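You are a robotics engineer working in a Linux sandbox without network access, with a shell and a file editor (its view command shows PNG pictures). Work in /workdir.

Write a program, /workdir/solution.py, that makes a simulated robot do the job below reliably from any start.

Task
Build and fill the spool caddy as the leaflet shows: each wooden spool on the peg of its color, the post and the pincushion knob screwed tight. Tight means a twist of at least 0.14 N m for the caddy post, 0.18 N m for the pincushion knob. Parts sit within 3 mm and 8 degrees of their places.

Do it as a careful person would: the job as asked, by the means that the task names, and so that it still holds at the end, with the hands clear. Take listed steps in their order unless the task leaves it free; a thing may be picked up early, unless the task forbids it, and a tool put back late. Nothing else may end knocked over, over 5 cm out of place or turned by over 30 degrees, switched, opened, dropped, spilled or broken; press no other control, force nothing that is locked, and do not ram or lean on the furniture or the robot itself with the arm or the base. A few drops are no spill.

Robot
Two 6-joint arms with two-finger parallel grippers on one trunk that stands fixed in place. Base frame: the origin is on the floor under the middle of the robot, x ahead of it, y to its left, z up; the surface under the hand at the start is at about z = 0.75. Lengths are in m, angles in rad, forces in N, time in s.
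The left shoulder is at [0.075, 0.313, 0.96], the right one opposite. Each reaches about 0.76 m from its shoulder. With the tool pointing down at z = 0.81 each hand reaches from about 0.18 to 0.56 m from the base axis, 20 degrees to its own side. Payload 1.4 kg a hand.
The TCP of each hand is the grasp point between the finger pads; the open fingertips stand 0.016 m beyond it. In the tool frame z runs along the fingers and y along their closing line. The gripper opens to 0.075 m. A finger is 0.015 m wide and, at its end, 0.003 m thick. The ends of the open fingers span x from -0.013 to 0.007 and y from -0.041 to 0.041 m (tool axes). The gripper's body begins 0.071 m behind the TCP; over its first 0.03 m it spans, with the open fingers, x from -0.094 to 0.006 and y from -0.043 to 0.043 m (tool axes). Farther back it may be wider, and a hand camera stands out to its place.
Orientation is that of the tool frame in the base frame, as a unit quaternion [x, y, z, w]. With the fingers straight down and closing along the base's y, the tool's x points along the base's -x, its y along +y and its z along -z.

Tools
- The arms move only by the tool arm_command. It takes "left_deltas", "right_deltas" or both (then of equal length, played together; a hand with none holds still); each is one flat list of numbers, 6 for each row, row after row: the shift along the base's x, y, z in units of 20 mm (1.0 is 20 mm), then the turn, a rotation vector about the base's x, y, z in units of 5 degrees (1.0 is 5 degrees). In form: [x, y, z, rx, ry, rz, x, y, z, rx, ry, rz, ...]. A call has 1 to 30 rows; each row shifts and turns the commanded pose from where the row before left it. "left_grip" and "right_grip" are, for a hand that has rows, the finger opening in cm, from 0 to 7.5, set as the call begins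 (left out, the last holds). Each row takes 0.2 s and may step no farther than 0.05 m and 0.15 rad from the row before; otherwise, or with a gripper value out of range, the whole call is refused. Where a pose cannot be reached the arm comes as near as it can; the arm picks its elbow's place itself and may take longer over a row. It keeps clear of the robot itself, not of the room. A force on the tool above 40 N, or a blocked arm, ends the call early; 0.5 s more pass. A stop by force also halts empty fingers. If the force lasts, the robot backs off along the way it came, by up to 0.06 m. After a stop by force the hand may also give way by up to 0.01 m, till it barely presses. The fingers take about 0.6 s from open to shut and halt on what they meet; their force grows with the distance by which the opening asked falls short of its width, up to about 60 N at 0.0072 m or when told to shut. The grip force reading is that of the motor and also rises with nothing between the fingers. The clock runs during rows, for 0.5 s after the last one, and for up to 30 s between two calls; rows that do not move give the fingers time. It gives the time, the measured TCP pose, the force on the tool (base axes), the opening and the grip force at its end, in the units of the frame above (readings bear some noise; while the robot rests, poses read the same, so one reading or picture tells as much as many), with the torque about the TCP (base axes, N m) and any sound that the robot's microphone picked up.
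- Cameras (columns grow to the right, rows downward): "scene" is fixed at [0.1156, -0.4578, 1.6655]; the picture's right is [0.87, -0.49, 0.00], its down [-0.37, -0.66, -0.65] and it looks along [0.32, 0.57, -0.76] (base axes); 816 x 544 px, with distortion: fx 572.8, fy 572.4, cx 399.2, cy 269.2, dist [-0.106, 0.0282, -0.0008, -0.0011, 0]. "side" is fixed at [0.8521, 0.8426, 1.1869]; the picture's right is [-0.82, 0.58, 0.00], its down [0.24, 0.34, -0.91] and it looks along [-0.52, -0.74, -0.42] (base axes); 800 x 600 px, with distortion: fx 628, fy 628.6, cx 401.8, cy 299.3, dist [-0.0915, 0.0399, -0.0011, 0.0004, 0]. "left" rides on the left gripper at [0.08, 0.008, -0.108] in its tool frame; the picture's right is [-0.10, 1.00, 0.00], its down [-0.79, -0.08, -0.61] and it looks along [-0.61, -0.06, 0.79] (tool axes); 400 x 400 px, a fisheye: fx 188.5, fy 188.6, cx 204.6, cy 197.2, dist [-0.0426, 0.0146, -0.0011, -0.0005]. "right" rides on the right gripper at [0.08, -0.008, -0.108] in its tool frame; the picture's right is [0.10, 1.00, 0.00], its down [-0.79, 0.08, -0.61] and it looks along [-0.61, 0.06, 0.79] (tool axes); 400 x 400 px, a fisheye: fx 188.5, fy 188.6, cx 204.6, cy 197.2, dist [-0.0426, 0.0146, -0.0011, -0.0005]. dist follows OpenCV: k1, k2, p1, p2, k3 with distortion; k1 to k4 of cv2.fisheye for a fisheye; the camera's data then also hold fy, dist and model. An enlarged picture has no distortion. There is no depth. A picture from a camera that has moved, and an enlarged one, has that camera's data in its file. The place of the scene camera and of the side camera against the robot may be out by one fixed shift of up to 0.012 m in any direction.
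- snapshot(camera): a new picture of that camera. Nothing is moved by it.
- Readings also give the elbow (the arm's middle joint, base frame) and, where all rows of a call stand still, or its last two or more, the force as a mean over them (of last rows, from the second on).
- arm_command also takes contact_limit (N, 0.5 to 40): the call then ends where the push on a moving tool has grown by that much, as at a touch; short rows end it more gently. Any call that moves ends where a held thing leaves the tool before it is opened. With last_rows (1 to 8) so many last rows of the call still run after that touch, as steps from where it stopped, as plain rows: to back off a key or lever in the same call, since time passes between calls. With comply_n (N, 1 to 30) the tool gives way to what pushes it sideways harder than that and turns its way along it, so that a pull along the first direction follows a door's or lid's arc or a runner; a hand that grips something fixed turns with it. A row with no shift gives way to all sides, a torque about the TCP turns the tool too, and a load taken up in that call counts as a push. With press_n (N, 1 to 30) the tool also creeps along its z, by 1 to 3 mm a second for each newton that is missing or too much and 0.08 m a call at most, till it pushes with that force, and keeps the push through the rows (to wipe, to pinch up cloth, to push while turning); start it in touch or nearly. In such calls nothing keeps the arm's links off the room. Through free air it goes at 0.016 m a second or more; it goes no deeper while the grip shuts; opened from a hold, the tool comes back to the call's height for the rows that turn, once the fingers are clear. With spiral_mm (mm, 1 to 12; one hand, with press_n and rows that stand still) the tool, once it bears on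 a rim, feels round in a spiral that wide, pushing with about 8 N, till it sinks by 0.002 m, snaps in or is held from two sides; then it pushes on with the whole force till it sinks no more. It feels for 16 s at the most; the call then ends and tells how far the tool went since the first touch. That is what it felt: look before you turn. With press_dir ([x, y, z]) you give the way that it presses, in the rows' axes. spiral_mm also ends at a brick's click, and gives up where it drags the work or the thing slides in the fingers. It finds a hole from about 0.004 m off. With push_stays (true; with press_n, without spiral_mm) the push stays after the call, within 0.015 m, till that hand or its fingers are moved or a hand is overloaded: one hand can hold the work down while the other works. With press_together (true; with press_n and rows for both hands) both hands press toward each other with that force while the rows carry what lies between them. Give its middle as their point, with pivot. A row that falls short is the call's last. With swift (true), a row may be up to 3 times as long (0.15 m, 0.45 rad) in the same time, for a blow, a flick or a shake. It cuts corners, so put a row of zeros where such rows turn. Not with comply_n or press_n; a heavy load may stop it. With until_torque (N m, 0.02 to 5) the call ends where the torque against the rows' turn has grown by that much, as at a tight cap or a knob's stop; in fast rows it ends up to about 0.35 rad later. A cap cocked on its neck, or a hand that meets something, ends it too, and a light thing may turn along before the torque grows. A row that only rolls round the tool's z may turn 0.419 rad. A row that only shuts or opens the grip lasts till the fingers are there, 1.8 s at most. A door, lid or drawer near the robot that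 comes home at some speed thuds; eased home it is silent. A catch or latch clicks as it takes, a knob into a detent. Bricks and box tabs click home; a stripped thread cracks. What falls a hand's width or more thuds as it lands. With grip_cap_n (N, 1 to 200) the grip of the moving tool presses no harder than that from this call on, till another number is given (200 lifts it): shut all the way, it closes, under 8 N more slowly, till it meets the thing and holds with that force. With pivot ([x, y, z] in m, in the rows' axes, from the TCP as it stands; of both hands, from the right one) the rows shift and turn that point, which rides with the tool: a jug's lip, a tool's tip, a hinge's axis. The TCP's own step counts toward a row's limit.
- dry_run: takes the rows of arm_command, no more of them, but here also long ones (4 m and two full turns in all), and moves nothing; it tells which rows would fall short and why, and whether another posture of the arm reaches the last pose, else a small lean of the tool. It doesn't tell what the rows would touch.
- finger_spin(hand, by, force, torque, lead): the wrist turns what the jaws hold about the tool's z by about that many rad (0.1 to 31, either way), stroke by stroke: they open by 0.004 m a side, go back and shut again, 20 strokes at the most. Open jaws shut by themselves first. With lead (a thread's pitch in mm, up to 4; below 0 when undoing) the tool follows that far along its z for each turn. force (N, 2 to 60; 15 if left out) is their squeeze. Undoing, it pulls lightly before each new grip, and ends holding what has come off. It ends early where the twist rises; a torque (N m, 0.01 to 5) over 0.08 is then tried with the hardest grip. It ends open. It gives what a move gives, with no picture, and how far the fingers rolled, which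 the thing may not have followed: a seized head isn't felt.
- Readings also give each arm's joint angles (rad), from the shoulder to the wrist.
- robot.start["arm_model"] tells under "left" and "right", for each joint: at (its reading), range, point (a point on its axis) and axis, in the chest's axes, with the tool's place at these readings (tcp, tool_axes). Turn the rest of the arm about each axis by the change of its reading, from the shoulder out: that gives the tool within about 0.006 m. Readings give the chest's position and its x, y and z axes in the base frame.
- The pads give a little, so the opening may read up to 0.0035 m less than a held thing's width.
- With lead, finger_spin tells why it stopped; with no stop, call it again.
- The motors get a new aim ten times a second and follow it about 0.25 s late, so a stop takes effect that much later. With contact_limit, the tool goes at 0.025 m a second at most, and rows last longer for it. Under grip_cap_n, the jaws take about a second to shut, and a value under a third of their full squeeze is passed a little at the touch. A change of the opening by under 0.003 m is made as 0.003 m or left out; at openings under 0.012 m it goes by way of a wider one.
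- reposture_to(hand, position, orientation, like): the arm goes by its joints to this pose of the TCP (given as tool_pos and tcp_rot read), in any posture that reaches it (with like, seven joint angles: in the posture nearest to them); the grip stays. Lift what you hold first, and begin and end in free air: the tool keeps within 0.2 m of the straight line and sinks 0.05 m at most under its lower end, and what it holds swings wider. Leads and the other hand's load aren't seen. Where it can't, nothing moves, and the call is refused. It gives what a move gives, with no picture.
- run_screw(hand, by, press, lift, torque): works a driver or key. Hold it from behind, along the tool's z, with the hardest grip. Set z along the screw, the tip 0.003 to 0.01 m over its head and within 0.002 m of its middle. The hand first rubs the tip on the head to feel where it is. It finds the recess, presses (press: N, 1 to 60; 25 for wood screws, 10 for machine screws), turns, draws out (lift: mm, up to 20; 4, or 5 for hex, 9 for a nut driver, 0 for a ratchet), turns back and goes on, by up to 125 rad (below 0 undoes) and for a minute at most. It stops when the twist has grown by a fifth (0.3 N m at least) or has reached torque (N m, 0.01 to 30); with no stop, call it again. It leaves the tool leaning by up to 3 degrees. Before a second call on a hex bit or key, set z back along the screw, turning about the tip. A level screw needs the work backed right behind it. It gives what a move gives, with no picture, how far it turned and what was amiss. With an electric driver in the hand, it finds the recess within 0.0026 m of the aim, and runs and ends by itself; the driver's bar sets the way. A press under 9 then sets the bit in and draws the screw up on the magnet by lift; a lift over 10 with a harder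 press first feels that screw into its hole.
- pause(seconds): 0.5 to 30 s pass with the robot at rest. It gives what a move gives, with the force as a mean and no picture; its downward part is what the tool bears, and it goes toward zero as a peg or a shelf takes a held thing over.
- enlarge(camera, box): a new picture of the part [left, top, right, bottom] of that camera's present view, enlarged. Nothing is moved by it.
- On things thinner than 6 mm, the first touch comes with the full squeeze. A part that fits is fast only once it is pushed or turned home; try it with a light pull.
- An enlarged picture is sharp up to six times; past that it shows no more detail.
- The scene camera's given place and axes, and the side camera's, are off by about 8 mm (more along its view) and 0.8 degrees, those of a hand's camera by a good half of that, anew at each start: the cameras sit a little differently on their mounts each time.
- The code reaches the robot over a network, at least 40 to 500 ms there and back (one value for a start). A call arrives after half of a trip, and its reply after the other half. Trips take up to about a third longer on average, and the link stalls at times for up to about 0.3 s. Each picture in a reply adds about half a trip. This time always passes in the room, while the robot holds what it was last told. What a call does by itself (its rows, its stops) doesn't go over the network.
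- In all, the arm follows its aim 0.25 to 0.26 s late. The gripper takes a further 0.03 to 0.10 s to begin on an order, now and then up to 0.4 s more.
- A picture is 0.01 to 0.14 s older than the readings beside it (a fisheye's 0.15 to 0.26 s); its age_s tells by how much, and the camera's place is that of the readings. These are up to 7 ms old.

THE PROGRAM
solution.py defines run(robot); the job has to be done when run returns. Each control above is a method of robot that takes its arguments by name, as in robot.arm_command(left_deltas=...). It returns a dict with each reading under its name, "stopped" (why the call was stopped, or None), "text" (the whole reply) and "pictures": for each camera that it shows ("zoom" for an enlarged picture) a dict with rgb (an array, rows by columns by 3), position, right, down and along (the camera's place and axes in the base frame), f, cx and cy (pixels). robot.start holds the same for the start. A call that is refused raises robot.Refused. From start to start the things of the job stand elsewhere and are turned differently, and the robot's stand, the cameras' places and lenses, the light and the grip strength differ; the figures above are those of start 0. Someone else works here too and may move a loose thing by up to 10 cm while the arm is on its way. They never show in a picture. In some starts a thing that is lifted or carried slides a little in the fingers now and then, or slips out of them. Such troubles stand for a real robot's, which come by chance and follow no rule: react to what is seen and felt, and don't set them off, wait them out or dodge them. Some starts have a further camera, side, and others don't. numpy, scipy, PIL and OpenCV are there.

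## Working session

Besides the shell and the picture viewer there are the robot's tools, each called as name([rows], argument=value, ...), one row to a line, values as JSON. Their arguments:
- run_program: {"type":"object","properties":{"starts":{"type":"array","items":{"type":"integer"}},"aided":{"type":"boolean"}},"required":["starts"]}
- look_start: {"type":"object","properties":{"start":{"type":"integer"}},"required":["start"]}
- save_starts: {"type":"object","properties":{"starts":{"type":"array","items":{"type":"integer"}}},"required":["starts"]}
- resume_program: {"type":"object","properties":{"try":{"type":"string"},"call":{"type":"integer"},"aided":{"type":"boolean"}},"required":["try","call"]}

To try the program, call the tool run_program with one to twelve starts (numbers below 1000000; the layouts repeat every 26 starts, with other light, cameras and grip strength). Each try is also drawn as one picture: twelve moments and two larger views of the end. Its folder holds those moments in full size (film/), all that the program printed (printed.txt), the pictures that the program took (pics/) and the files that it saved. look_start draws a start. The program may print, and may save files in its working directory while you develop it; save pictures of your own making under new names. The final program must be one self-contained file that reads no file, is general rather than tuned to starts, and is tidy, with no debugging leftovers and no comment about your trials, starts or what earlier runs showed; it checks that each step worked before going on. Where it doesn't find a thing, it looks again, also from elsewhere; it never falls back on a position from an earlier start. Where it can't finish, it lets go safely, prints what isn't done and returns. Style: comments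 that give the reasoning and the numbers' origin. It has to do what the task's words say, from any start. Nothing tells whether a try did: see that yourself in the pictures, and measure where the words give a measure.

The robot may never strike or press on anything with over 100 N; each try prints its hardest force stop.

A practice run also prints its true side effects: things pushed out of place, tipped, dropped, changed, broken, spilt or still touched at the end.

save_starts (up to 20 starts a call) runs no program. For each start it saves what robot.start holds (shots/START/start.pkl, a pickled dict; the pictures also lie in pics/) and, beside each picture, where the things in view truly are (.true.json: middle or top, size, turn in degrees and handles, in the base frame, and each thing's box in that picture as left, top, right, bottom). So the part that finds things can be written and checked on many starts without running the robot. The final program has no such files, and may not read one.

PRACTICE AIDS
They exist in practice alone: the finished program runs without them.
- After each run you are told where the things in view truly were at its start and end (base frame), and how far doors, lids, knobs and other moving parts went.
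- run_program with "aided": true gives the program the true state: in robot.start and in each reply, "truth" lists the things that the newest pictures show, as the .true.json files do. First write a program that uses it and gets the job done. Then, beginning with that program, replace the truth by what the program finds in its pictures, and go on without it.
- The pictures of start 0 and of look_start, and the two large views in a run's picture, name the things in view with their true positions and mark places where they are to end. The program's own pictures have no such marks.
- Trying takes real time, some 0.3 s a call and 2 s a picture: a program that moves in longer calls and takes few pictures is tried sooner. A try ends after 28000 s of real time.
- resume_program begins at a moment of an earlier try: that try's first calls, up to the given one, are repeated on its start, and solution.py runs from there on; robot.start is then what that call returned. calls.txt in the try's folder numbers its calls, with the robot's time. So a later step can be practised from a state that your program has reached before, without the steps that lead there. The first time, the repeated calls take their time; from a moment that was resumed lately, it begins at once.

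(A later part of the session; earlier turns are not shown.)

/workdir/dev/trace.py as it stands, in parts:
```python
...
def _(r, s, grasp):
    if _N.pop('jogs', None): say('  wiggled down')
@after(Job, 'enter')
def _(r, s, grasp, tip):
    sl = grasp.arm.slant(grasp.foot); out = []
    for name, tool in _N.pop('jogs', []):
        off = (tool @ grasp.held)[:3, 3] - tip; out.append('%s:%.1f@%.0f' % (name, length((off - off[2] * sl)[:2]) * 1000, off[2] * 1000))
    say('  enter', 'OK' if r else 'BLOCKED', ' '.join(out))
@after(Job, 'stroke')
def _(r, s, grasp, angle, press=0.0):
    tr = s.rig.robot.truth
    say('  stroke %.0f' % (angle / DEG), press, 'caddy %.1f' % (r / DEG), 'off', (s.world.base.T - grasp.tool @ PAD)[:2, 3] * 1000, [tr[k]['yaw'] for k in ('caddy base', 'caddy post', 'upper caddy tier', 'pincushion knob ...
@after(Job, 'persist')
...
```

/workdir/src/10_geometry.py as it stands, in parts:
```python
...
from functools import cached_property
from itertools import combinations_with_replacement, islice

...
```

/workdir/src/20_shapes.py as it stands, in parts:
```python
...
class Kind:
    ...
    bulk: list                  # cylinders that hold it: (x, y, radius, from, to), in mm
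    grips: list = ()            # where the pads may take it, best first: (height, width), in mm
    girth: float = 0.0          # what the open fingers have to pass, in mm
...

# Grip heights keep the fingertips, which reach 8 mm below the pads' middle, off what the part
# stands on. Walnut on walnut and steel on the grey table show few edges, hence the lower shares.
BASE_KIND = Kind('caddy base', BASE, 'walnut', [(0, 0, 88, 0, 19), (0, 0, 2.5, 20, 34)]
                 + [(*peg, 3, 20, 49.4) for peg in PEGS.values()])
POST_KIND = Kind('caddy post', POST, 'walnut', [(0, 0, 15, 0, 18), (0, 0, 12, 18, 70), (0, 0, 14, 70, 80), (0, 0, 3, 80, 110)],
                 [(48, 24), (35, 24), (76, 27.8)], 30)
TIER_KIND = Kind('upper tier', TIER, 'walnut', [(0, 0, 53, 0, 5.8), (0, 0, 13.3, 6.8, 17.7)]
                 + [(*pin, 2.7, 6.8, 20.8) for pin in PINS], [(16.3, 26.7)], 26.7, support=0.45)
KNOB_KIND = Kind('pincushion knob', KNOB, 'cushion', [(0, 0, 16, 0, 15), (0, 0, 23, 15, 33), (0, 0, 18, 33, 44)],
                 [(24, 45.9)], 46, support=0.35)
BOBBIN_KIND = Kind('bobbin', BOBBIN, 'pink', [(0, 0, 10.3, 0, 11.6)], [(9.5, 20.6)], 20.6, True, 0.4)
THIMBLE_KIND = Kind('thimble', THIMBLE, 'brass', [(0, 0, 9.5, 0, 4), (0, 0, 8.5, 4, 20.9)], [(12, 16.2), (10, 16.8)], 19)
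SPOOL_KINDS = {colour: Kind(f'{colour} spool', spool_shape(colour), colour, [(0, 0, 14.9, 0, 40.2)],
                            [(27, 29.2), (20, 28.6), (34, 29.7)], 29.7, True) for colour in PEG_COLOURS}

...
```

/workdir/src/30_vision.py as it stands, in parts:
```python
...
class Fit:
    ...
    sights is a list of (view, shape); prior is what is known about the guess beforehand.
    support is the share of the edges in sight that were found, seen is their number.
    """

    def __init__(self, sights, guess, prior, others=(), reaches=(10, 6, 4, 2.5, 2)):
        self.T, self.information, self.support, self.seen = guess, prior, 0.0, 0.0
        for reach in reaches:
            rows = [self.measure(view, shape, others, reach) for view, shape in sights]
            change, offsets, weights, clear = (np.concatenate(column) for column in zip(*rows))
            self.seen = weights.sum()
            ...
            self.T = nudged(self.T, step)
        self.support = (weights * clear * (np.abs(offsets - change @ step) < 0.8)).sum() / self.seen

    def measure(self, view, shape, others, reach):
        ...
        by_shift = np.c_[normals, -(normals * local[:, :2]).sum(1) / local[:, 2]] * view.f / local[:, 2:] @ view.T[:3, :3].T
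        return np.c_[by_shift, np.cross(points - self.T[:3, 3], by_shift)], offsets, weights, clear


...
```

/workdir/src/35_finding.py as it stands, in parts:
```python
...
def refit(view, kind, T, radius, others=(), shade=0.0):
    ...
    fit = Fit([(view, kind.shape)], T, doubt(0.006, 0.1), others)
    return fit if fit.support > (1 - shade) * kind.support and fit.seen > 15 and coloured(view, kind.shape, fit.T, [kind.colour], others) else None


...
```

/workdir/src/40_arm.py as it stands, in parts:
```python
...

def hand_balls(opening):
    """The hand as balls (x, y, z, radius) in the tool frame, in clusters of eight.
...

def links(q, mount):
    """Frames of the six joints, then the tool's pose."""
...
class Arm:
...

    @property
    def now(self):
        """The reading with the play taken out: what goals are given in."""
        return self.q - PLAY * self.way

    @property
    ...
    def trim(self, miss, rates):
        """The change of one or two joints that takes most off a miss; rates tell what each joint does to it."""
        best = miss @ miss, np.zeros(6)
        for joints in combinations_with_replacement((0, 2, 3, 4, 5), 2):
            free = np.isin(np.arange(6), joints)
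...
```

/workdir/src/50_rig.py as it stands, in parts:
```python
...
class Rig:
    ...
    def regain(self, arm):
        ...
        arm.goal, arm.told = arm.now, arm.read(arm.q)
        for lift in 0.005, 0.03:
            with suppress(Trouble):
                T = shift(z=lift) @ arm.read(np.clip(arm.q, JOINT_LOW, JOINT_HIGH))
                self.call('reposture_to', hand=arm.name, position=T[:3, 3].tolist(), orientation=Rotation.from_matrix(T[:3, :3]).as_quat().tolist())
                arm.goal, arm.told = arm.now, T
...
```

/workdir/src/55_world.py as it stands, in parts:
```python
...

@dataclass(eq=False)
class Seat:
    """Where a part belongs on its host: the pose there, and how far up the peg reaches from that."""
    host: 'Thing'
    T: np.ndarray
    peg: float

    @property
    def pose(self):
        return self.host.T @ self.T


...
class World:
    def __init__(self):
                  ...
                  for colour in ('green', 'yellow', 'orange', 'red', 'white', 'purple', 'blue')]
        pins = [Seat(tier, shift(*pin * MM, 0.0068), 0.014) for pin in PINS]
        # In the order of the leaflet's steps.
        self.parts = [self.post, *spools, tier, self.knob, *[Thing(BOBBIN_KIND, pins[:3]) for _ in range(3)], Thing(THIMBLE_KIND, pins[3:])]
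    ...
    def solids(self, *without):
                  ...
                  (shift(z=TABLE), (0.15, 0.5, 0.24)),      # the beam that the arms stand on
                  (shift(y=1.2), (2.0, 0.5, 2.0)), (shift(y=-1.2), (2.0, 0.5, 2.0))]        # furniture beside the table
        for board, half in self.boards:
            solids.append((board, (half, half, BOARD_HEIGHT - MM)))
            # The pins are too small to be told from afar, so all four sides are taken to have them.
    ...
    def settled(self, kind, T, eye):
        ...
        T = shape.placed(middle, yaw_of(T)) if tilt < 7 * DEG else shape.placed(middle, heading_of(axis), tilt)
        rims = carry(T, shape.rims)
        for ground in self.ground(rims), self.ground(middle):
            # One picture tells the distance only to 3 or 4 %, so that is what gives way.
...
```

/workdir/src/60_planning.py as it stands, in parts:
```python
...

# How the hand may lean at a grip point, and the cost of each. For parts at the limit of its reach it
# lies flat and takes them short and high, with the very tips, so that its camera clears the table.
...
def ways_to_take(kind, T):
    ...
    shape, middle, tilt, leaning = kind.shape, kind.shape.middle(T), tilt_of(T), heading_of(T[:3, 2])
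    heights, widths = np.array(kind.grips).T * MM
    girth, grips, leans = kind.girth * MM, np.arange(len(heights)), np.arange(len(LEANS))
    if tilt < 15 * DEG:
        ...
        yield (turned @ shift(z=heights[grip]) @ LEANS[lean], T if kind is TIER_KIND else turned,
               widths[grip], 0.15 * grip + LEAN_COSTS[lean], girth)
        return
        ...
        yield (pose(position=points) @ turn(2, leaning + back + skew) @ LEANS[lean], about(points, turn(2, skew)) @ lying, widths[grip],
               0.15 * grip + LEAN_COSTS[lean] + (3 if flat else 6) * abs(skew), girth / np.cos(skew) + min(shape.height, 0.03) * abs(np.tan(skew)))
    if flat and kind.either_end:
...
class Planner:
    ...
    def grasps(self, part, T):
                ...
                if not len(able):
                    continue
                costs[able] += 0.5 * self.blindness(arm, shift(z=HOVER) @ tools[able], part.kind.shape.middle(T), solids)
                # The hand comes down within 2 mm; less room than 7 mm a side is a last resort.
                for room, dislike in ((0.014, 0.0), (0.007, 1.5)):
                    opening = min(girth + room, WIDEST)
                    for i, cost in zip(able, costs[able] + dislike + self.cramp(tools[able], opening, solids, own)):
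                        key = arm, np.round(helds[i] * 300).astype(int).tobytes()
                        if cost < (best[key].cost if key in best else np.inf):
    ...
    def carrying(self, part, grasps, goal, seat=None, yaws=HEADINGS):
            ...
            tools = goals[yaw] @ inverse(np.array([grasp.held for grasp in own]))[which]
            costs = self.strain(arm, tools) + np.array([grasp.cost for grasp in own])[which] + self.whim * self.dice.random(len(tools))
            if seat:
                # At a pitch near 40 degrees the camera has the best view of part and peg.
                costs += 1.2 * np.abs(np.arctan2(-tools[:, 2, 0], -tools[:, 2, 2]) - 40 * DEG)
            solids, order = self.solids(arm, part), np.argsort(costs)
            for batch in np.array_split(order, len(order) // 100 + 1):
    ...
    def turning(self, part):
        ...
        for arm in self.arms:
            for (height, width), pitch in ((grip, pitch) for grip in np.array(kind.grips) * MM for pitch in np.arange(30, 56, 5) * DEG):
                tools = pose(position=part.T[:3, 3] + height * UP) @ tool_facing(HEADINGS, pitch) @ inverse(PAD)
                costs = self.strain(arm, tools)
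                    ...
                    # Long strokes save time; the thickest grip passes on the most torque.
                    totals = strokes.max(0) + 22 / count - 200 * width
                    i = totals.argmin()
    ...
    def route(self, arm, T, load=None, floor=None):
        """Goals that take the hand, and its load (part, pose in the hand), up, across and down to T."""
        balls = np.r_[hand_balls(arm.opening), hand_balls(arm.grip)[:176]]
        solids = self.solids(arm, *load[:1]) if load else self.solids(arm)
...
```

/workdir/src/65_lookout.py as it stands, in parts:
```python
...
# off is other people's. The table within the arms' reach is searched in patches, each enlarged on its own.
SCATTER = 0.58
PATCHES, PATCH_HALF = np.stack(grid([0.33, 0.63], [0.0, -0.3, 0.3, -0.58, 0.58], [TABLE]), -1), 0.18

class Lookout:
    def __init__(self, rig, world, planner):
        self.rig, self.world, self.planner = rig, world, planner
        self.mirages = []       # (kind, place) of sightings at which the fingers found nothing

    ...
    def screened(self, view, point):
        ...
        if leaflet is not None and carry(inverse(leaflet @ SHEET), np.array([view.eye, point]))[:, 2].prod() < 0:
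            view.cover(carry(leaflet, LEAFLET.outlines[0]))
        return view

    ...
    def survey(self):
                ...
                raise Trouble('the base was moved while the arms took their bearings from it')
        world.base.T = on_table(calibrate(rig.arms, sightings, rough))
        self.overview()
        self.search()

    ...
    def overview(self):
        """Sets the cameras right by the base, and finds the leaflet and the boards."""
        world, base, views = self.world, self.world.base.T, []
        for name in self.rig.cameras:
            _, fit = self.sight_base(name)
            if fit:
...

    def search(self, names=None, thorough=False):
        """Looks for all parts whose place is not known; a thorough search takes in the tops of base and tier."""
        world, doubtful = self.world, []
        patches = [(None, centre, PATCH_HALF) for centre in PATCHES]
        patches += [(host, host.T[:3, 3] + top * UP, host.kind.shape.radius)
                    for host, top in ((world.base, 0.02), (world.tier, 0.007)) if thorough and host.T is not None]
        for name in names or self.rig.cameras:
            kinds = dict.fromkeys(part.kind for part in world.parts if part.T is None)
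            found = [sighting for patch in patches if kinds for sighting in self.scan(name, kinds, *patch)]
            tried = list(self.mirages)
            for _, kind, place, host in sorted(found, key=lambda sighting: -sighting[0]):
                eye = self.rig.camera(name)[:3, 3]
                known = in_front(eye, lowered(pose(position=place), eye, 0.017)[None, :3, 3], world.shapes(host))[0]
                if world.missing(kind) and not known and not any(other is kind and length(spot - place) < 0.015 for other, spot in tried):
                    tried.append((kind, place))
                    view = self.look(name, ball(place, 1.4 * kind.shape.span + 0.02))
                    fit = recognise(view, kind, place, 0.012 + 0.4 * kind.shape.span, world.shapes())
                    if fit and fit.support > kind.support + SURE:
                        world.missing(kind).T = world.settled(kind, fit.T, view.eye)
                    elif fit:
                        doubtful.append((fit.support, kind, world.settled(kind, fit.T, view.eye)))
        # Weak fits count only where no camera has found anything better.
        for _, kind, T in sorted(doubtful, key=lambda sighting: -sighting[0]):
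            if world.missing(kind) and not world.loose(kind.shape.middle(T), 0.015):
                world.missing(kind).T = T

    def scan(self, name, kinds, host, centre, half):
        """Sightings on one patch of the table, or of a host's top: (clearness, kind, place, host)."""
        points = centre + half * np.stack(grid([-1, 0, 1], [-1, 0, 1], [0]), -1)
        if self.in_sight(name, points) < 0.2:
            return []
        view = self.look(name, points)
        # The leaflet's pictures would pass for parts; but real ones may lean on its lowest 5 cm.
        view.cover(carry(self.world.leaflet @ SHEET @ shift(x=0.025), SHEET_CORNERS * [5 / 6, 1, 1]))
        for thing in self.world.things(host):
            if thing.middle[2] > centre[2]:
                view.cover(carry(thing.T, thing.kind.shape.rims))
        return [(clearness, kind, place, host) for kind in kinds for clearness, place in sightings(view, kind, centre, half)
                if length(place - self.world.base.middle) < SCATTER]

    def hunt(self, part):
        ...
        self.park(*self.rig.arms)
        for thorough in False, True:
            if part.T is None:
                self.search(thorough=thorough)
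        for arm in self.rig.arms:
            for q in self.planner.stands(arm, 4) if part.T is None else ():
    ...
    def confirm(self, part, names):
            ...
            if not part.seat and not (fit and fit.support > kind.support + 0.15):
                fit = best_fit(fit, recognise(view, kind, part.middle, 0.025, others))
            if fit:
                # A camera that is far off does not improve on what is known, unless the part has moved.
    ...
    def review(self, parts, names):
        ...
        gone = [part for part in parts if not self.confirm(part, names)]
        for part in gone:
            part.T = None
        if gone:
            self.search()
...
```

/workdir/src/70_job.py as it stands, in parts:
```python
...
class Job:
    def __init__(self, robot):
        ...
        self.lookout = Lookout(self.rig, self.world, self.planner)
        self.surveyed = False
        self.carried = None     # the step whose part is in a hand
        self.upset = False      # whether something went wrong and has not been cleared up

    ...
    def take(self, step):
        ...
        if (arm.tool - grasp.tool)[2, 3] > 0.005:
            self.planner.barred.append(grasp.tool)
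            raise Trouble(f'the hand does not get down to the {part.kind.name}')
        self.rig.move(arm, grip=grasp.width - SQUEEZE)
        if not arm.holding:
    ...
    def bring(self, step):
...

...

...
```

```bash
cd /workdir && pkill -f "xargs -P2"; cat > e1.py <<'E'
from edit import *
# ---- shapes
sub('20_shapes.py',
("grips: list = ()            # where the pads may take it, best first: (height, width), in mm","grips: list = ()            # where the pads may take it: (height, width) in mm, and the planner's cost for that"),
("# Grip heights keep the fingertips, which reach 8 mm below the pads' middle, off what the part\n# stands on. Walnut",
 "# Grip heights keep the fingertips, which reach 8 mm below the pads' middle, off what the part stands on;\n# the high, costly ones are for a hand that has to lie flat. Walnut"),
(" on walnut and steel on the grey table show few edges, hence the lower shares."," on walnut and steel on the grey\n# table show few edges, hence the lower shares."),
("[(48, 24), (35, 24), (76, 27.8)]","[(48, 24, 0), (35, 24, 0.15), (76, 27.8, 0.3)]"),
("[(16.3, 26.7)]","[(16.3, 26.7, 0)]"),
("[(24, 45.9)]","[(24, 45.9, 0), (28, 45.9, 0.8)]"),
("[(9.5, 20.6)], 20.6","[(9.5, 20.6, 0), (12, 20.6, 0.8)], 20.6"),
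("[(0, 0, 9.5, 0, 4), (0, 0, 8.5, 4, 20.9)], [(12, 16.2), (10, 16.8)], 19)","[(0, 0, 9.5, 0, 4), (0, 0, 8.5, 4, 20.9)],\n                    [(12, 16.2, 0), (10, 16.8, 0.15), (16, 15.2, 0.8)], 19)"),
("[(27, 29.2), (20, 28.6), (34, 29.7)]","[(27, 29.2, 0), (20, 28.6, 0.15), (34, 29.7, 0.3)]"))
# ---- vision
sub('30_vision.py',
("    support is the share of the edges in sight that were found, seen is their number.\n","    support is the share of the edges in sight that were found, and seen is their number.\n    weakest is that share among the edges that run in the worst direction.\n"),
("self.T, self.information, self.support, self.seen = guess, prior, 0.0, 0.0","self.T, self.information, self.support, self.weakest, self.seen = guess, prior, 0.0, 0.0, 0.0"),
("change, offsets, weights, clear = (np","change, offsets, weights, clear, normals = (np"),
("        self.support = (weights * clear * (np.abs(offsets - change @ step) < 0.8)).sum() / self.seen\n",
 "        found = weights * clear * (np.abs(offsets - change @ step) < 0.8)\n"
 "        running = np.cos(heading_of(normals)[:, None] - np.arange(0, 180, 15) * DEG) ** 2\n"
 "        self.support, self.weakest = found.sum() / self.seen, (found @ running / (weights @ running + 1e-9)).min()\n"),
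("by_shift)], offsets, weights, clear\n","by_shift)], offsets, weights, clear, normals\n"))
sub('35_finding.py',
("    return fit if fit.support > (1 - shade) * kind.support and fit.seen > 15 and coloured(view, kind.shape, fit.T, [kind.colour], others) else None\n",
 "    # Seen side on, all rims of a spool's end fall on one line, and any straight edge would pass for them.\n"
 "    edged = fit.seen > 15 and fit.support > (1 - shade) * kind.support and (shade or fit.weakest > 0.5 * kind.support)\n"
 "    return fit if edged and coloured(view, kind.shape, fit.T, [kind.colour], others) else None\n"))
# ---- arm
swap('40_arm.py','def hand_balls(opening):','def links(','''def finger_balls(opening):
    """The fingers as balls (x, y, z, radius) in the tool frame that follow their outline, in clusters of eight."""
    z, across, outer = grid([16, 12, 7, 2, -4, -12, -21, -32, -44, -57, -69], np.linspace(0, 1, 4), [0, 1])
    flare = np.interp(z, [-57, -20.9, 12.15, 16], [-93, -34.7, -8.9, 3])
    thickness = np.interp(z, [-57, -40.9, -12.4, 14.1, 16], [24, 19.4, 7.8, 3, 2])
    fingers = both_fingers(np.c_[6 + across * (flare - 6), outer * thickness, z] * MM, opening)
    return np.c_[np.vstack(fingers), np.tile(np.clip(0.06 * (2 - z), 0, 4), 2) * MM]


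def hand_balls(opening):
    """The whole hand. Its body is as the task gives it; the camera is a 20 mm cube on a stalk, to one side or the other."""
    z, around = grid([-95, -135], np.arange(8) * np.pi / 4)
    body = np.c_[-44 + 28 * np.cos(around), 28 * np.sin(around), z, 24 + 0 * z]
    y, corner = grid([-12, 0, 12], np.arange(4) * np.pi / 2 - 7 * DEG)
    camera = np.c_[82.4 + 7 * np.cos(corner), y, -111.2 + 7 * np.sin(corner), 6.5 + 0 * y]
    stalk, wrist = np.linspace((68, 0, -124, 10), (30, 0, -136, 10), 4), np.linspace((-44, 0, -166, 45), (-44, 0, -240, 45), 8)
    return np.r_[finger_balls(opening), np.r_[body, camera, stalk, wrist] * MM]


''')
sub('40_arm.py',
('"""The change of one or two joints that takes','"""The change of up to three joints that takes'),
("combinations_with_replacement((0, 2, 3, 4, 5), 2)","combinations_with_replacement((0, 2, 3, 4, 5), 3)"))
sub('50_rig.py',
("        for lift in 0.005, 0.03:\n            with suppress(Trouble):\n                T = shift(z=lift) @ arm.read(np.clip(arm.q, JOINT_LOW, JOINT_HIGH))\n",
 "        # An elbow that is too straight is bent with shoulder and wrist going along, so that the hand keeps its height.\n"
 "        q = arm.q + max(JOINT_LOW[2] - arm.q[2], 0) * np.array([0, -0.5, 1, -0.5, 0, 0])\n"
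 "        for lift in 0.005, 0.03:\n            with suppress(Trouble):\n                T = shift(z=lift) @ arm.read(np.clip(q, JOINT_LOW, JOINT_HIGH))\n"))
# ---- world
sub('55_world.py',
("    peg: float\n\n    @property\n    def pose(self):\n        return self.host.T @ self.T\n",
 "    peg: float\n    leeway: float = 0.0     # how far outward of it whole moves aim, so as not to brush what stands inward\n\n"
 "    @property\n    def pose(self):\n        return self.host.T @ self.T\n\n"
 "    @property\n    def aside(self):\n        return self.leeway * unit((self.pose - self.host.T)[:3, 3] * [1, 1, 0])\n"),
("        pins = [Seat(tier, shift(*pin * MM, 0.0068), 0.014) for pin in PINS]\n",
 "        # A bobbin on its pin is 6 mm from the knob, and a whole move may stray by as much.\n        pins = [Seat(tier, shift(*pin * MM, 0.0068), 0.014, leeway=0.005) for pin in PINS]\n"),
("# furniture beside the table\n","# furniture beside the table\n        solids += [(shift(0.06, y, TABLE), (0.15, 0.105)) for y in (-0.3, 0.3)]        # the robot keeps its hands this far from its shoulders\n"))
swap('55_world.py','        rims = carry(T, shape.rims)\n        for ground in',None,'''        rims, (distance, height) = carry(T, shape.rims), (length(eye - middle), (eye - middle)[2])
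        # One picture tells the distance to about 1 % from close by and 4 % from a metre off, and a camera's
        # height is known to 1.5 mm. Each gives way in its measure.
        unsure = (0.006 + 0.03 * distance) * height
        share = unsure ** 2 / (unsure ** 2 + (1.5 * MM) ** 2)
        for ground in self.ground(rims), self.ground(middle):
            above = (rims[:, 2] - ground).min()
            if abs(above) < 3 * MM + 0.04 * height:
                along = lowered(pose(position=middle), eye, above)[:3, 3] - middle
                return pose(position=share * along - (1 - share) * above * UP) @ T
        return T
''')
# ---- planning
swap('60_planning.py','# How the hand may lean at a grip point','\n\n@dataclass\nclass Grasp','''# How the hand may lean at a grip point, and the cost of each. The flatter it lies, the farther it reaches, but
# the less its pads pass a part's middle: 5 mm at 60 degrees. A shorter grip squirts the part out, so it aims deeper.
PITCHES = np.r_[np.arange(-45, 46, 5), np.arange(48, 67, 2)] * DEG
LEANS = shift(x=1.5 * MM * (PITCHES > 44 * DEG)) @ tool_facing(0, PITCHES) @ inverse(PAD)
LEAN_COSTS = 3 * np.maximum(PITCHES - 50 * DEG, 0)
''')
sub('60_planning.py',
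("    heights, widths = np.array(kind.grips).T * MM\n","    heights, widths, costs = np.array(kind.grips).T * [[MM], [MM], [1]]\n"),
("widths[grip], 0.15 * grip + LEAN_COSTS[lean], girth)","widths[grip], costs[grip] + LEAN_COSTS[lean], girth)"),
("               0.15 * grip + LEAN_COSTS[lean] + (3","               costs[grip] + LEAN_COSTS[lean] + (3"),
("""                costs[able] += 0.5 * self.blindness(""","""                # The fingers flare toward the palm, where they could catch a neighbour as they shut.
                shut = gaps(tools[able], finger_balls(widths.min()), [solid for solid in solids if len(solid[1]) == 2], MM).min(1)
                costs[able] += np.where(shut + self.slack > 0, 0, np.inf)
                costs[able] += 0.5 * self.blindness("""),
("""                # At a pitch near 40 degrees the camera has the best view of part and peg.
                costs += 1.2 * np.abs(np.arctan2(-tools[:, 2, 0], -tools[:, 2, 2]) - 40 * DEG)
""","""                # At a pitch near 40 degrees the camera has the best view of part and peg; past 52 it sees the host edge on.
                pitch = np.arctan2(-tools[:, 2, 0], -tools[:, 2, 2])
                costs += 1.2 * np.abs(pitch - 40 * DEG) + 8 * np.maximum(pitch - 52 * DEG, 0)
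                # A nearly straight arm cannot be jogged finely toward or away from its shoulder.
                costs += 6 * np.clip(1 - (arm.solve(tools)[:, 2] - JOINT_LOW[2]) / 0.4, 0, 1) ** 2
"""),
("""            for (height, width), pitch in ((grip, pitch) for grip in np.array(kind.grips) * MM for pitch in np.arange(30, 56, 5) * DEG):
""","""            for (height, width, cost), pitch in product(np.array(kind.grips) * [MM, MM, 1], np.arange(30, 56, 5) * DEG):
"""),
("                costs = self.strain(arm, tools)\n                able, opening","                costs = self.strain(arm, tools) + cost\n                able, opening"),
("22 / count - 200 * width","22 / count - 300 * width"),
("hand_balls(arm.grip)[:176]","finger_balls(arm.grip)"))
sub('10_geometry.py',("combinations_with_replacement, islice","combinations_with_replacement, islice, product"))
# ---- lookout
sub('65_lookout.py',
("SCATTER = 0.58\n","SCATTER, REACH = 0.58, 0.79\n"),
("(kind, place) of sightings at which the fingers found nothing","(kind, place) of sightings that did not hold up from close by"),
("        world.base.T = on_table(calibrate(rig.arms, sightings, rough))\n",
 "        world.base.T = on_table(calibrate(rig.arms, sightings, rough))\n        rig.fixed = {name: world.base.T @ inverse(rough) @ T for name, T in rig.fixed.items()}\n"),
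("        world, base, views = self.world, self.world.base.T, []\n","        world, base, views = self.world, self.world.base.T, []\n        world.leaflet = None\n"),
("            view.cover(carry(leaflet, LEAFLET.outlines[0]))\n        return view","            view.cover(carry(leaflet @ SHEET, SQUARE * (SHEET_HALF + [0.008, 0.008, 0])))\n        return view"))
swap('65_lookout.py','    def search(self','    def scan(','''    def search(self, names=None, thorough=False):
        """Looks for all parts whose place is not known; a thorough search begins with the top of the caddy."""
        world, doubtful = self.world, []
        tops = ((world.base, 0.02), (world.base, 0.06), (world.tier, 0.007)) if thorough else ()
        patches = [(host, host.T[:3, 3] + top * UP, host.kind.shape.radius) for host, top in tops if host.T is not None]
        patches += [(None, centre, PATCH_HALF) for centre in PATCHES]
        for name in names or self.rig.cameras:
            kinds, tried = dict.fromkeys(part.kind for part in world.parts if part.T is None), []
            found = [sighting for patch in patches if kinds for sighting in self.scan(name, kinds, *patch)]
            for _, kind, place, host in sorted(found, key=lambda sighting: (sighting[3] is None, -sighting[0])):
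                eye = self.rig.camera(name)[:3, 3]
                known = in_front(eye, lowered(pose(position=place), eye, 0.017)[None, :3, 3], world.shapes(host))[0]
                if known or not world.missing(kind) or any(other is kind and length(spot - place) < 0.015 for other, spot in tried):
                    continue
                tried.append((kind, place))
                view = self.look(name, ball(place, 1.4 * kind.shape.span + 0.02))
                fit = recognise(view, kind, place, 0.012 + 0.4 * kind.shape.span, world.shapes())
                if fit:
                    # A fit to a scrap of a part, or to a few pixels, proves little.
                    shown = self.in_sight(name, carry(fit.T, kind.shape.rims), world.shapes())
                    rating, T = fit.support * min(1, shown / 0.7, fit.seen / 35) - kind.support, world.settled(kind, fit.T, view.eye)
                    if rating > SURE:
                        world.missing(kind).T = T
                    else:
                        doubtful.append((rating, kind, T))
        # Weak fits count only where no camera has found anything better.
        for rating, kind, T in sorted(doubtful, key=lambda sighting: -sighting[0]):
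            middle = kind.shape.middle(T)
            mirage = any(other is kind and length(spot - middle) < 0.03 for other, spot in self.mirages)
            if rating > -0.1 and world.missing(kind) and not mirage and not world.loose(middle, 0.015):
                world.missing(kind).T = T

    def forget(self, part):
        """Takes in that a part is not where it seemed to be."""
        self.mirages.append((part.kind, part.middle))
        part.T = None

''')
sub('65_lookout.py',
("                if length(place - self.world.base.middle) < SCATTER]","                if length(place - self.world.base.middle) < SCATTER and place[0] > 0.17\n                and min(length((place - arm.mount)[:2]) for arm in self.rig.arms) < REACH]"),
("        for thorough in False, True:\n            if part.T is None:\n                self.search(thorough=thorough)\n","        self.search(thorough=True)\n"),
("                fit = best_fit(fit, recognise(view, kind, part.middle, 0.025, others))\n",
 "                # It may be nearer or farther off than was thought, and so of another size in the picture, or have tumbled.\n"
 "                T, _ = slide(view, kind.shape, part.T, 0.015, others)\n"
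 "                fit = best_fit(fit, refit(view, kind, lowered(T, view.eye, (T - part.T)[2, 3]), 0.006, others),\n"
 "                               recognise(view, kind, part.middle, 0.025, others))\n"),
("        for part in gone:\n            part.T = None\n","        for part in gone:\n            self.forget(part)\n"))
# ---- job
sub('70_job.py',
("        self.surveyed = False\n","        self.surveyed = False\n        self.anchor = None      # where the caddy is to stay\n"),
("            self.planner.barred.append(grasp.tool)\n            raise Trouble(f'the hand does not","            raise Trouble(f'the hand does not"),
("            self.planner.barred.append(grasp.tool)\n            self.lookout.mirages.append((part.kind, part.middle))\n            part.T = None\n","            self.lookout.forget(part)\n"),
("            above = shift(z=step.seat.peg + 0.014 if step.seat else 0.03) @ plan.goal\n","            above = pose(position=step.seat.aside + (step.seat.peg + 0.014) * UP if step.seat else 0.03 * UP) @ plan.goal\n"),
("""            elif self.take(step):
                self.bring(step)
                self.put_on(step) if step.seat else self.set_down(step)
""","""                continue
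            self.planner.barred.append(step.grasp.tool)     # where it stays if something goes wrong
            if self.take(step):
                self.bring(step)
                self.put_on(step) if step.seat else self.set_down(step)
            self.planner.barred.pop()
"""),
("attempts=5):","attempts=8):"),
("0.4 * attempt, 0.002 * attempt","0.4 * min(attempt, 4), 0.002 * min(attempt, 4)"))
swap('70_job.py','    def line_up(self','    def inspect(','''    def line_up(self, step):
        """Brings the part roughly over its peg. Gives its pose on the peg's tip, by this arm's own reckoning."""
        part, seat, grasp, arm = step.part, step.seat, step.grasp, step.grasp.arm
        exact = EXACT * [1, 1, 1, 1, 1, 1 if part.kind is TIER_KIND else 100]
        for tries in range(7):
            T, held = self.lookout.gauge(arm, part, seat, grasp.held) if arm.holding else (None, None)
            if T is None:
                raise Trouble(f'the {part.kind.name} is not to be seen in the hand')
            grasp.held, move, slant = held, misplacement(part, T, shift(z=seat.peg) @ seat.pose), arm.slant(grasp.foot)
            top, miss, tilt = nudged(arm.tool @ held, move), length(move[:3] - move[2] * slant), length(move[3:])
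            if length(move[:3]) > 0.04 or tilt > 15 * DEG:
                break
            if miss > 0.012 or tilt > (1.5 + tries / 3) * DEG:
                move[:3] += GAP * slant + seat.aside
                self.rig.arrive(arm, arm.now + arm.share(grasp.foot, move, exact))
            elif miss > (2.5 + tries / 2) * MM:
                self.aim(grasp, top)
            else:
                return top
        raise Trouble(f'the {part.kind.name} cannot be lined up with its peg')

    def aim(self, grasp, target):
        """Brings the held part to 4 mm over the pose target, such that the shoulder alone would sink it there.

        Whole moves scatter by 2 mm, but a bore finds its peg only from 1.5 mm off. So single joints are
        jogged till the readings show the aim right.
        """
        arm, upright = grasp.arm, target @ inverse(grasp.held)
        effect, slant = arm.motion(arm.now, grasp.foot), arm.slant(grasp.foot)
        tilting = 0.012     # a degree of tilt is as bad as 0.2 mm of miss
        rates = np.c_[(effect[:, :3] - effect[:, 2:3] * slant)[:, :2], tilting * effect[:, 3:5]]
        for tries in range(7):
            off = grasp.foot - target[:3, 3]
            miss = (off - off[2] * slant)[:2]
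            change = arm.trim(np.r_[miss, tilting * between(upright, arm.tool)[3:5]], rates) * (length(miss) > (0.4 + 0.1 * tries) * MM)
            excess = off[2] + change @ effect[:, 2] - 4 * MM
            change[1] = -excess / effect[1, 2] * (abs(excess) > 2 * MM)
            if not change.any():
                break
            self.rig.jog(arm, change, 1 + int(abs(excess) / 0.008))

    def sink(self, grasp, target, farther):
        """Aims, then lets the shoulder sink the held part to the pose target and so much farther."""
        self.aim(grasp, target)
        by = grasp.foot[2] - target[2, 3] + farther
        self.rig.jog(grasp.arm, -by * np.eye(6)[1] / grasp.arm.motion(grasp.arm.now, grasp.foot)[1, 2], 2)

    def enter(self, grasp, top):
        """Threads the part onto the peg, on whose tip it has the pose top, and tells whether it went on."""
        self.sink(grasp, top, 0.005)
        for force in 3.5, 5.0:
            if top[2, 3] - grasp.foot[2] < ENTERED:
                self.rig.wiggle(grasp.arm, grasp.foot, force)
        return top[2, 3] - grasp.foot[2] > ENTERED

    def thread_on(self, step):
        """Gets the part onto the tip of its peg. Gives the tool's pose for the part pushed home."""
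        part, seat, grasp, arm = step.part, step.seat, step.grasp, step.grasp.arm
        # The foot swings toward the shoulder as it sinks, so it is aimed a little beyond the peg. That is
        # also the way in which the cameras are least sure, so later tries aim farther and nearer.
        for beyond in np.array([0.6, 0.6, 1.8, -0.6, 0.6]) * MM:
            top = self.line_up(step)
            if self.enter(grasp, pose(position=beyond * unit((top[:3, 3] - arm.mount) * [1, 1, 0])) @ top):
                return shift(z=part.thread - seat.peg - MM) @ top @ inverse(grasp.held)
            above = pose(position=GAP * arm.slant(grasp.foot) + seat.aside) @ top
            self.rig.arrive(arm, arm.solve(above @ inverse(grasp.held)), arm.line(shift(z=GAP) @ arm.tool))
        raise Trouble(f'the {part.kind.name} does not go onto its peg')

    def put_on(self, step):
        part, seat, grasp, arm = step.part, step.seat, step.grasp, step.grasp.arm
        if part.kind is THIMBLE_KIND:
            # Its mouth is three times as wide as its pin, so nothing but the aim puts it in its place.
            self.sink(grasp, shift(z=-seat.peg) @ self.line_up(step), 0.002)
            part.seat, part.T = seat, seat.pose
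        else:
            home = self.thread_on(step)
            # Whatever happens now, the part stays: pulled off, it may jam and take the caddy along.
            self.carried, part.seat, part.T = None, seat, shift(z=part.thread) @ seat.pose
            self.rig.move(arm, arm.line(home, 0.03))
            if (arm.tool - home)[2, 3] > 4 * MM:
                self.rig.wiggle(arm, grasp.foot, 3.5)
        self.let_go(grasp)
        self.inspect(arm, part)

''')
sub('70_job.py',
("                grasp.tool = pose(position=part.middle - before) @ grasp.tool\n",
 "                if self.anchor is None or length((part.middle - self.anchor)[:2]) > 0.045:      # so far only someone else moves it\n"
 "                    self.anchor = part.middle\n"
 "                grasp.tool = pose(position=part.middle - before) @ grasp.tool\n"))
swap('70_job.py',"        # Each grip pulls the caddy back under the hand.","        yaw = yaw_of(base.T)\n        self.lookout.locate",'''        off = (base.T - grasp.tool @ PAD)[:3, 3] * [1, 1, 0]
        if length(off) > 0.02:
            raise Trouble('the caddy has shifted')
        if length(off) > 0.003:
            grasp.tool = pose(position=off) @ grasp.tool
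            self.rig.move(arm, arm.line(grasp.tool))
        centre, shares = (grasp.tool @ PAD)[:3, 3], np.linspace(0, 1, int(angle / 0.11) + 2)
        arc = about(centre, turn(2, -angle * shares)) @ grasp.tool
        # The hand's arc is not quite round and drags the caddy by some 5 mm. So each stroke draws it back toward its place.
        draw = (self.anchor - centre) * [1, 1, 0]
        forth = arm.solve(pose(position=shares[:, None] * unit(draw) * min(length(draw), 0.01)) @ arc)
        self.rig.move(arm, grip=grasp.width - SQUEEZE, settle=1)
        if not arm.holding:
            raise Trouble('the fingers missed what they were to turn')
        self.rig.move(arm, [*(arm.pushing(q, centre, -press * UP) for q in (forth[0], *forth, forth[-1])), forth[-1]], settle=0)
        moved = pose(position=((arm.tool @ PAD)[:3, 3] - centre) * [1, 1, 0])
        grasp.tool = moved @ grasp.tool
        self.rig.move(arm, grip=grasp.opening, settle=1)
        self.rig.move(arm, arm.solve(moved @ arc[::-1]), settle=1)
''')
sub('/workdir/dev/trace.py',
("def _(r, s, grasp, tip):\n    sl = grasp.arm.slant(grasp.foot); out = []\n    for name, tool in _N.pop('jogs', []):\n        off = (tool @ grasp.held)[:3, 3] - tip; out.append('%s:%.1f@%.0f' % (name, length((off - off[2] * sl)[:2]) * 1000, off[2] * 1000))\n    say('  enter', 'OK' if r else 'BLOCKED', ' '.join(out))\n",
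 "def _(r, s, grasp, top): say('  enter', 'OK' if r else 'BLOCKED', _jogs(grasp, top))\n"
 "def _jogs(grasp, top):\n    sl = grasp.arm.slant(grasp.foot); out = []\n    for name, tool in _N.pop('jogs', []):\n        off = (tool @ grasp.held - top)[:3, 3]; out.append('%s:%.1f@%.0f' % (name, length((off - off[2] * sl)[:2]) * 1000, off[2] * 1000))\n    return ' '.join(out)\n"
 "@after(Job, 'aim')\ndef _(r, s, grasp, top): say('  aim', _jogs(grasp, top))\n"),
("    if _N.pop('jogs', None): say('  wiggled down')","    if [j for j in _N.pop('jogs', []) if j[0] == 'W']: say('  wiggled down')"),
("'off', (s.world.base.T - grasp.tool @ PAD)[:2, 3] * 1000,","'off', (s.world.base.T - grasp.tool @ PAD)[:2, 3] * 1000, 'drift', (s.world.base.T[:2, 3] - s.anchor[:2]) * 1000,"))
E
PYTHONPATH=. python3 e1.py && python3 build.py && cat fake.py | head -60 && (OMP_NUM_THREADS=1 timeout 550 python3 t13.py 0 1 2 3 4 5 6 7 > l1.txt 2>&1 & OMP_NUM_THREADS=1 timeout 550 python3 t13.py 8 9 10 11 12 13 14 15 > l2.txt 2>&1; wait; cat l1.txt l2.txt)
```

```text
2271 lines
# runs the Job logic against a kinematic stand-in (no pictures), to catch coding errors and planning dead ends
import sys,time,pickle,numpy as np
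import lib
from lib import *
import t13
class Fake:
    class Refused(Exception): pass
    def __init__(s,n):
        s.start=pickle.load(open(f'shots/{n}/start.pkl','rb')); s.A={a:Arm(a,s.start) for a in ('left','right')}; s.clock=0; s.calls=0
        s.cmd={a:A.read(A.q) for a,A in s.A.items()}; s.q={a:A.q for a,A in s.A.items()}; s.open={a:0.075 for a in s.A}; s.rng=np.random.default_rng(n)
    def reply(s):
        r={'stopped':None,'text':''}; s.calls+=1; s.clock+=0.8
        for a,A in s.A.items():
            T=A.read(s.q[a]); r.update({a+'_tool_pos':T[:3,3],a+'_tcp_rot':Rotation.from_matrix(T[:3,:3]).as_quat(),a+'_opening':s.open[a],a+'_force':np.zeros(3),a+'_moment':np.zeros(3)})
        return r
    def follow(s,a):
        c=joints_for(s.cmd[a],s.A[a].mount); c=c-lead(c,0); lag=lead(c,1)-lead(c,0)+s.rng.normal(0,0.001,6); s.q[a]=np.clip(s.q[a],c-lag,c+lag)
    def reposture_to(s,hand,position,orientation,like=None):
        s.cmd[hand]=pose(Rotation.from_quat(orientation).as_matrix(),position); s.follow(hand); return s.reply()
    def arm_command(s,**k):
        for a in s.A:
            if a+'_deltas' in k:
                rows=np.reshape(k[a+'_deltas'],(-1,6))*np.repeat([0.02,5*DEG],3); assert 1<=len(rows)<=30 and length(rows[:,:3]).max()<=0.05 and length(rows[:,3:]).max()<=0.15
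                if a+'_grip' in k:
                    g=k[a+'_grip']/100; p=s.job.rig.arms[a=='right'].tool[:3,3]
                    near=any(length(t.middle-p)<0.04 for t in s.job.world.things())
                    s.open[a]=g+0.009 if near and g<s.open[a]-0.01 and len(rows)<4 else g
                for r in rows: s.cmd[a]=nudged(s.cmd[a],r); s.follow(a); s.clock+=0.2
        return s.reply()
def play(n):
    R=Fake(n); job=R.job=Job(R); w,_=t13.make(n); W=job.world; W.boards,W.leaflet,W.base.T=w.boards,w.leaflet,w.base.T
    for p,o in zip(W.parts,w.parts): p.T=o.T
    L=job.lookout; count=[0]
    def survey():
        for arm in job.rig.arms: job.rig.regain(arm)
        L.park(*job.rig.arms)
    L.survey=survey; L.review=lambda *a:None; L.confirm=lambda *a:True; L.in_hand=lambda arm,part,held:held
    def hunt(p): raise Trouble('unknown')
    L.hunt=hunt
    def gauge(arm,part,seat,held=None): return (arm.tool@held,held) if held is not None else (shift(z=part.thread if not count[0] else 0)@seat.pose,None)
    L.gauge=gauge
    def locate(names,turned=0.0):
        if turned and turned!=np.pi/2:
            count[0]+=1
            if count[0]>3: W.follow(W.base,W.base.T@turn(2,-turned+3*DEG))
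    L.locate_caddy=locate
    old=job.put_on
    def put_on(step):
        if step.part.press: count[0]=0
        old(step); count[0]+=not step.part.press
    job.put_on=put_on; t=time.time(); job.run(); print(n,'clock %.0f calls %d cpu %.0f'%(R.clock,R.calls,time.time()-t),flush=True)
for n in map(int,sys.argv[1:]): play(n)
0 pos87:L3/l110,27 gre:L0 yel:L0 ora:L0 red:L0 whi:L0 pur90:L3 blu:L0 tie:R0 pin:R0/l110,45 bob:NOWAYL2 bob:T45 R2 bob:T90 R2 thi:T180 R1 | 32s 5s
1 pos91:NOWAYL2/l110,27 gre:L0 yel:L0 ora:L0 red58:L1 whi:L0 pur:L0 blu:L0 tie:L0 pin:L0/l110,45 bob:L2 bob:T45 R2 bob:T90 R2 thi:T180 R1 | 22s 2s
2 pos91:L4/l110,27 gre:L2 yel:L0 ora:L0 red:R0 whi:L0 pur:L0 blu62:LuL0 tie:L0 pin:R0/l110,45 bob:L2 bob:T45 R2 bob:T90 R2 thi:T180 R2 | 38s 16s
3 pos91:LuL0/l110,27 gre90:T90 L2 yel:L0 ora:LuL0 red:L0 whi:L0 pur:L1 blu:R0 tie:R0 pin:L0/l110,45 bob:R2 bob:T45 R3 bob:T90 R3 thi:T90 R2 | 62s 15s
4 pos91:L1/l110,27 gre:L2 yel:L0 ora:L0 red:L0 whi:L0 pur:L0 blu:L0 tie:L0 pin:FAIL(0)/l110,45 bob:L3 bob:T45 R2 bob:T90 R2 thi:T180 R1 | 25s 3s
5 pos91:LfR1/l110,27 gre:L2 yel:L0 ora:L0 red90:L1 whi:L0 pur:L0 blu:L0 tie:L0 pin:R0/l110,45 bob:L2 bob:T45 R2 bob:T90 R2 thi:T180 R2 | 35s 12s
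6 pos91:L2/l110,27 gre:L0 yel:L0 ora:L0 red:L0 whi:L0 pur90:L2 blu:L1 tie:R0 pin:R2/l110,45 bob:NOWAYL2 bob:T45 R2 bob:T90 R2 thi:T180 R1 | 22s 2s
7 pos91:LfL1/l110,27 gre:L0 yel:L0 ora:L1 red:L0 whi:L0 pur:L0 blu:L0 tie:L0 pin:R1/l110,45 bob:R2 bob:L2 bob90:RuT135 R2 thi:L1 | 54s 16s
8 pos91:L3/l110,27 gre:L1 yel:L0 ora:L0 red:L0 whi:L0 pur:L0 blu:L3 tie:L0 pin:L0/l110,45 bob90:T45 R4 bob:L2 bob:T90 R3 thi:L1 | 33s 4s
9 pos91:L3/l110,27 gre:L1 yel:L0 ora:R0 red:L0 whi:L0 pur90:L1 blu:L2 tie:L0 pin:R0/l110,45 bob:L2 bob:T45 R2 bob:T90 R2 thi:L1 | 29s 3s
10 pos91:NOWAYL2/l110,27 gre:L1 yel:L0 ora:L0 red:R0 whi:L0 pur:L0 blu:L0 tie:L0 pin:R1/l110,45 bob:L2 bob:T45 R2 bob:T90 R2 thi:T180 R1 | 25s 3s
11 pos91:L3/l110,27 gre:L2 yel:L0 ora:R0 red:L0 whi:L0 pur:L0 blu:L0 tie:L0 pin:R0/l110,45 bob:L2 bob:T45 R2 bob:T90 R2 thi:T180 R1 | 26s 2s
12 pos91:LfL1/l110,27 gre:L1 yel:L0 ora:L0 red:L0 whi:L0 pur:L0 blu:L0 tie:L0 pin:L0/l110,45 bob90:RfL2 bob:L3 bob:T90 L3 thi:L1 | 53s 18s
13 pos83:LuL0/l110,27 gre90:L3 yel:L0 ora:L1 red:L0 whi:L0 pur:L0 blu:L0 tie:L0 pin:R3/l110,45 bob:L2 bob:T45 R3 bob:T90 R3 thi:L2 | 37s 11s
14 pos91:LuL0/r110,27 gre90:LuR0 yel:L2 ora:L0 red90:L3 whi:L0 pur:L0 blu:L0 tie:R0 pin:RuL0/r110,45 bob:R2 bob:T45 R2 bob:T90 R2 thi:T180 R1 | 79s 19s
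15 pos84:LuR0/l110,27 gre:L0 yel:L0 ora90:LfL1 red:L0 whi:L0 pur:L0 blu:L0 tie:L0 pin:R0/l110,45 bob:L2 bob:T45 R2 bob:T90 R2 thi:L1 | 59s 20s
```

```bash
cd /workdir && (OMP_NUM_THREADS=1 timeout 500 python3 fake.py 0 1 6 10 > l1.txt 2>&1 &) ; cat > t40.py <<'E'
from t13 import *
for n in range(16):
    w,arms=make(n); P=Planner(w,arms); out=[]
    for p in w.parts:
        if p.T is None: continue
        d=[length((p.middle-a.mount)[:2]) for a in arms]
        if min(d)>0.685:
            arm=arms[int(np.argmin(d))]; g=P.grasps(p,p.T); g=min(g,key=lambda g:g.cost,default=None)
            out.append('%s %.3f z%.3f'%(p.kind.name,min(d),p.T[2,3])+(' none' if not g else ' c%.1f p%.0f h%.0f q2 %.2f'%(g.cost,np.arctan2(-g.tool[2,0],-g.tool[2,2])/DEG,((g.tool@PAD)[2,3]-p.T[2,3])*1000,arm.solve(g.tool)[2])))
            if not g:
                for h in (24,28,30):
                  for pitch in (56,58,60,62,64,66):
                    T=pose(position=p.T[:3,3]+h*MM*UP)@turn(2,heading_of(p.middle-arm.mount))@shift(x=1.5*MM)@tool_facing(0,pitch*DEG)@inverse(PAD)
                    print(h,pitch,'q2 %.2f hover %.2f'%(arm.solve(T)[2],arm.solve(shift(z=HOVER)@T)[2]),'gap %.1f'%(gaps(T[None],hand_balls(0.06),P.solids(arm,p),0.02).min()*1000),end=' | ')
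                  print()
    print(n,out)
E
OMP_NUM_THREADS=1 python3 t40.py; sleep 60; cat l1.txt
```

```text
0 []
1 []
2 []
3 ['orange spool 0.709 z0.750 c2.4 p64 h34 q2 -0.85']
24 56 q2 -1.03 hover -1.06 gap -19.1 | 24 58 q2 -0.90 hover -0.91 gap -18.7 | 24 60 q2 -0.81 hover -0.81 gap -18.3 | 24 62 q2 -0.74 hover -0.73 gap -18.0 | 24 64 q2 -0.68 hover -0.66 gap -17.6 | 24 66 q2 -0.63 hover -0.61 gap -16.7 | 
28 56 q2 -1.03 hover -1.06 gap -19.1 | 28 58 q2 -0.90 hover -0.92 gap -18.7 | 28 60 q2 -0.81 hover -0.82 gap -18.3 | 28 62 q2 -0.74 hover -0.73 gap -18.0 | 28 64 q2 -0.68 hover -0.67 gap -17.6 | 28 66 q2 -0.62 hover -0.61 gap -15.9 | 
30 56 q2 -1.02 hover -1.07 gap -19.1 | 30 58 q2 -0.90 hover -0.92 gap -18.7 | 30 60 q2 -0.81 hover -0.82 gap -18.3 | 30 62 q2 -0.74 hover -0.74 gap -18.0 | 30 64 q2 -0.67 hover -0.67 gap -16.7 | 30 66 q2 -0.62 hover -0.61 gap -15.9 | 
4 ['pincushion knob 0.711 z0.750 none']
5 []
6 ['pincushion knob 0.706 z0.750 c0.5 p58 h24 q2 -0.82']
7 []
8 []
9 ['blue spool 0.702 z0.750 c0.4 p58 h27 q2 -0.76']
10 ['pincushion knob 0.697 z0.750 c0.3 p56 h24 q2 -0.77']
11 []
12 ['bobbin 0.707 z0.760 c3.0 p56 h2 q2 -0.98']
13 ['orange spool 0.690 z0.750 c0.3 p54 h27 q2 -0.77', 'pincushion knob 0.718 z0.750 c1.3 p60 h24 q2 -0.93']
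14 ['pincushion knob 0.721 z0.750 c2.5 p62 h28 q2 -0.94']
15 []
The caddy is built and filled.
0 clock 633 calls 230 cpu 28
Setback: the left hand has no clear way.
The caddy is built and filled.
1 clock 626 calls 233 cpu 33
```

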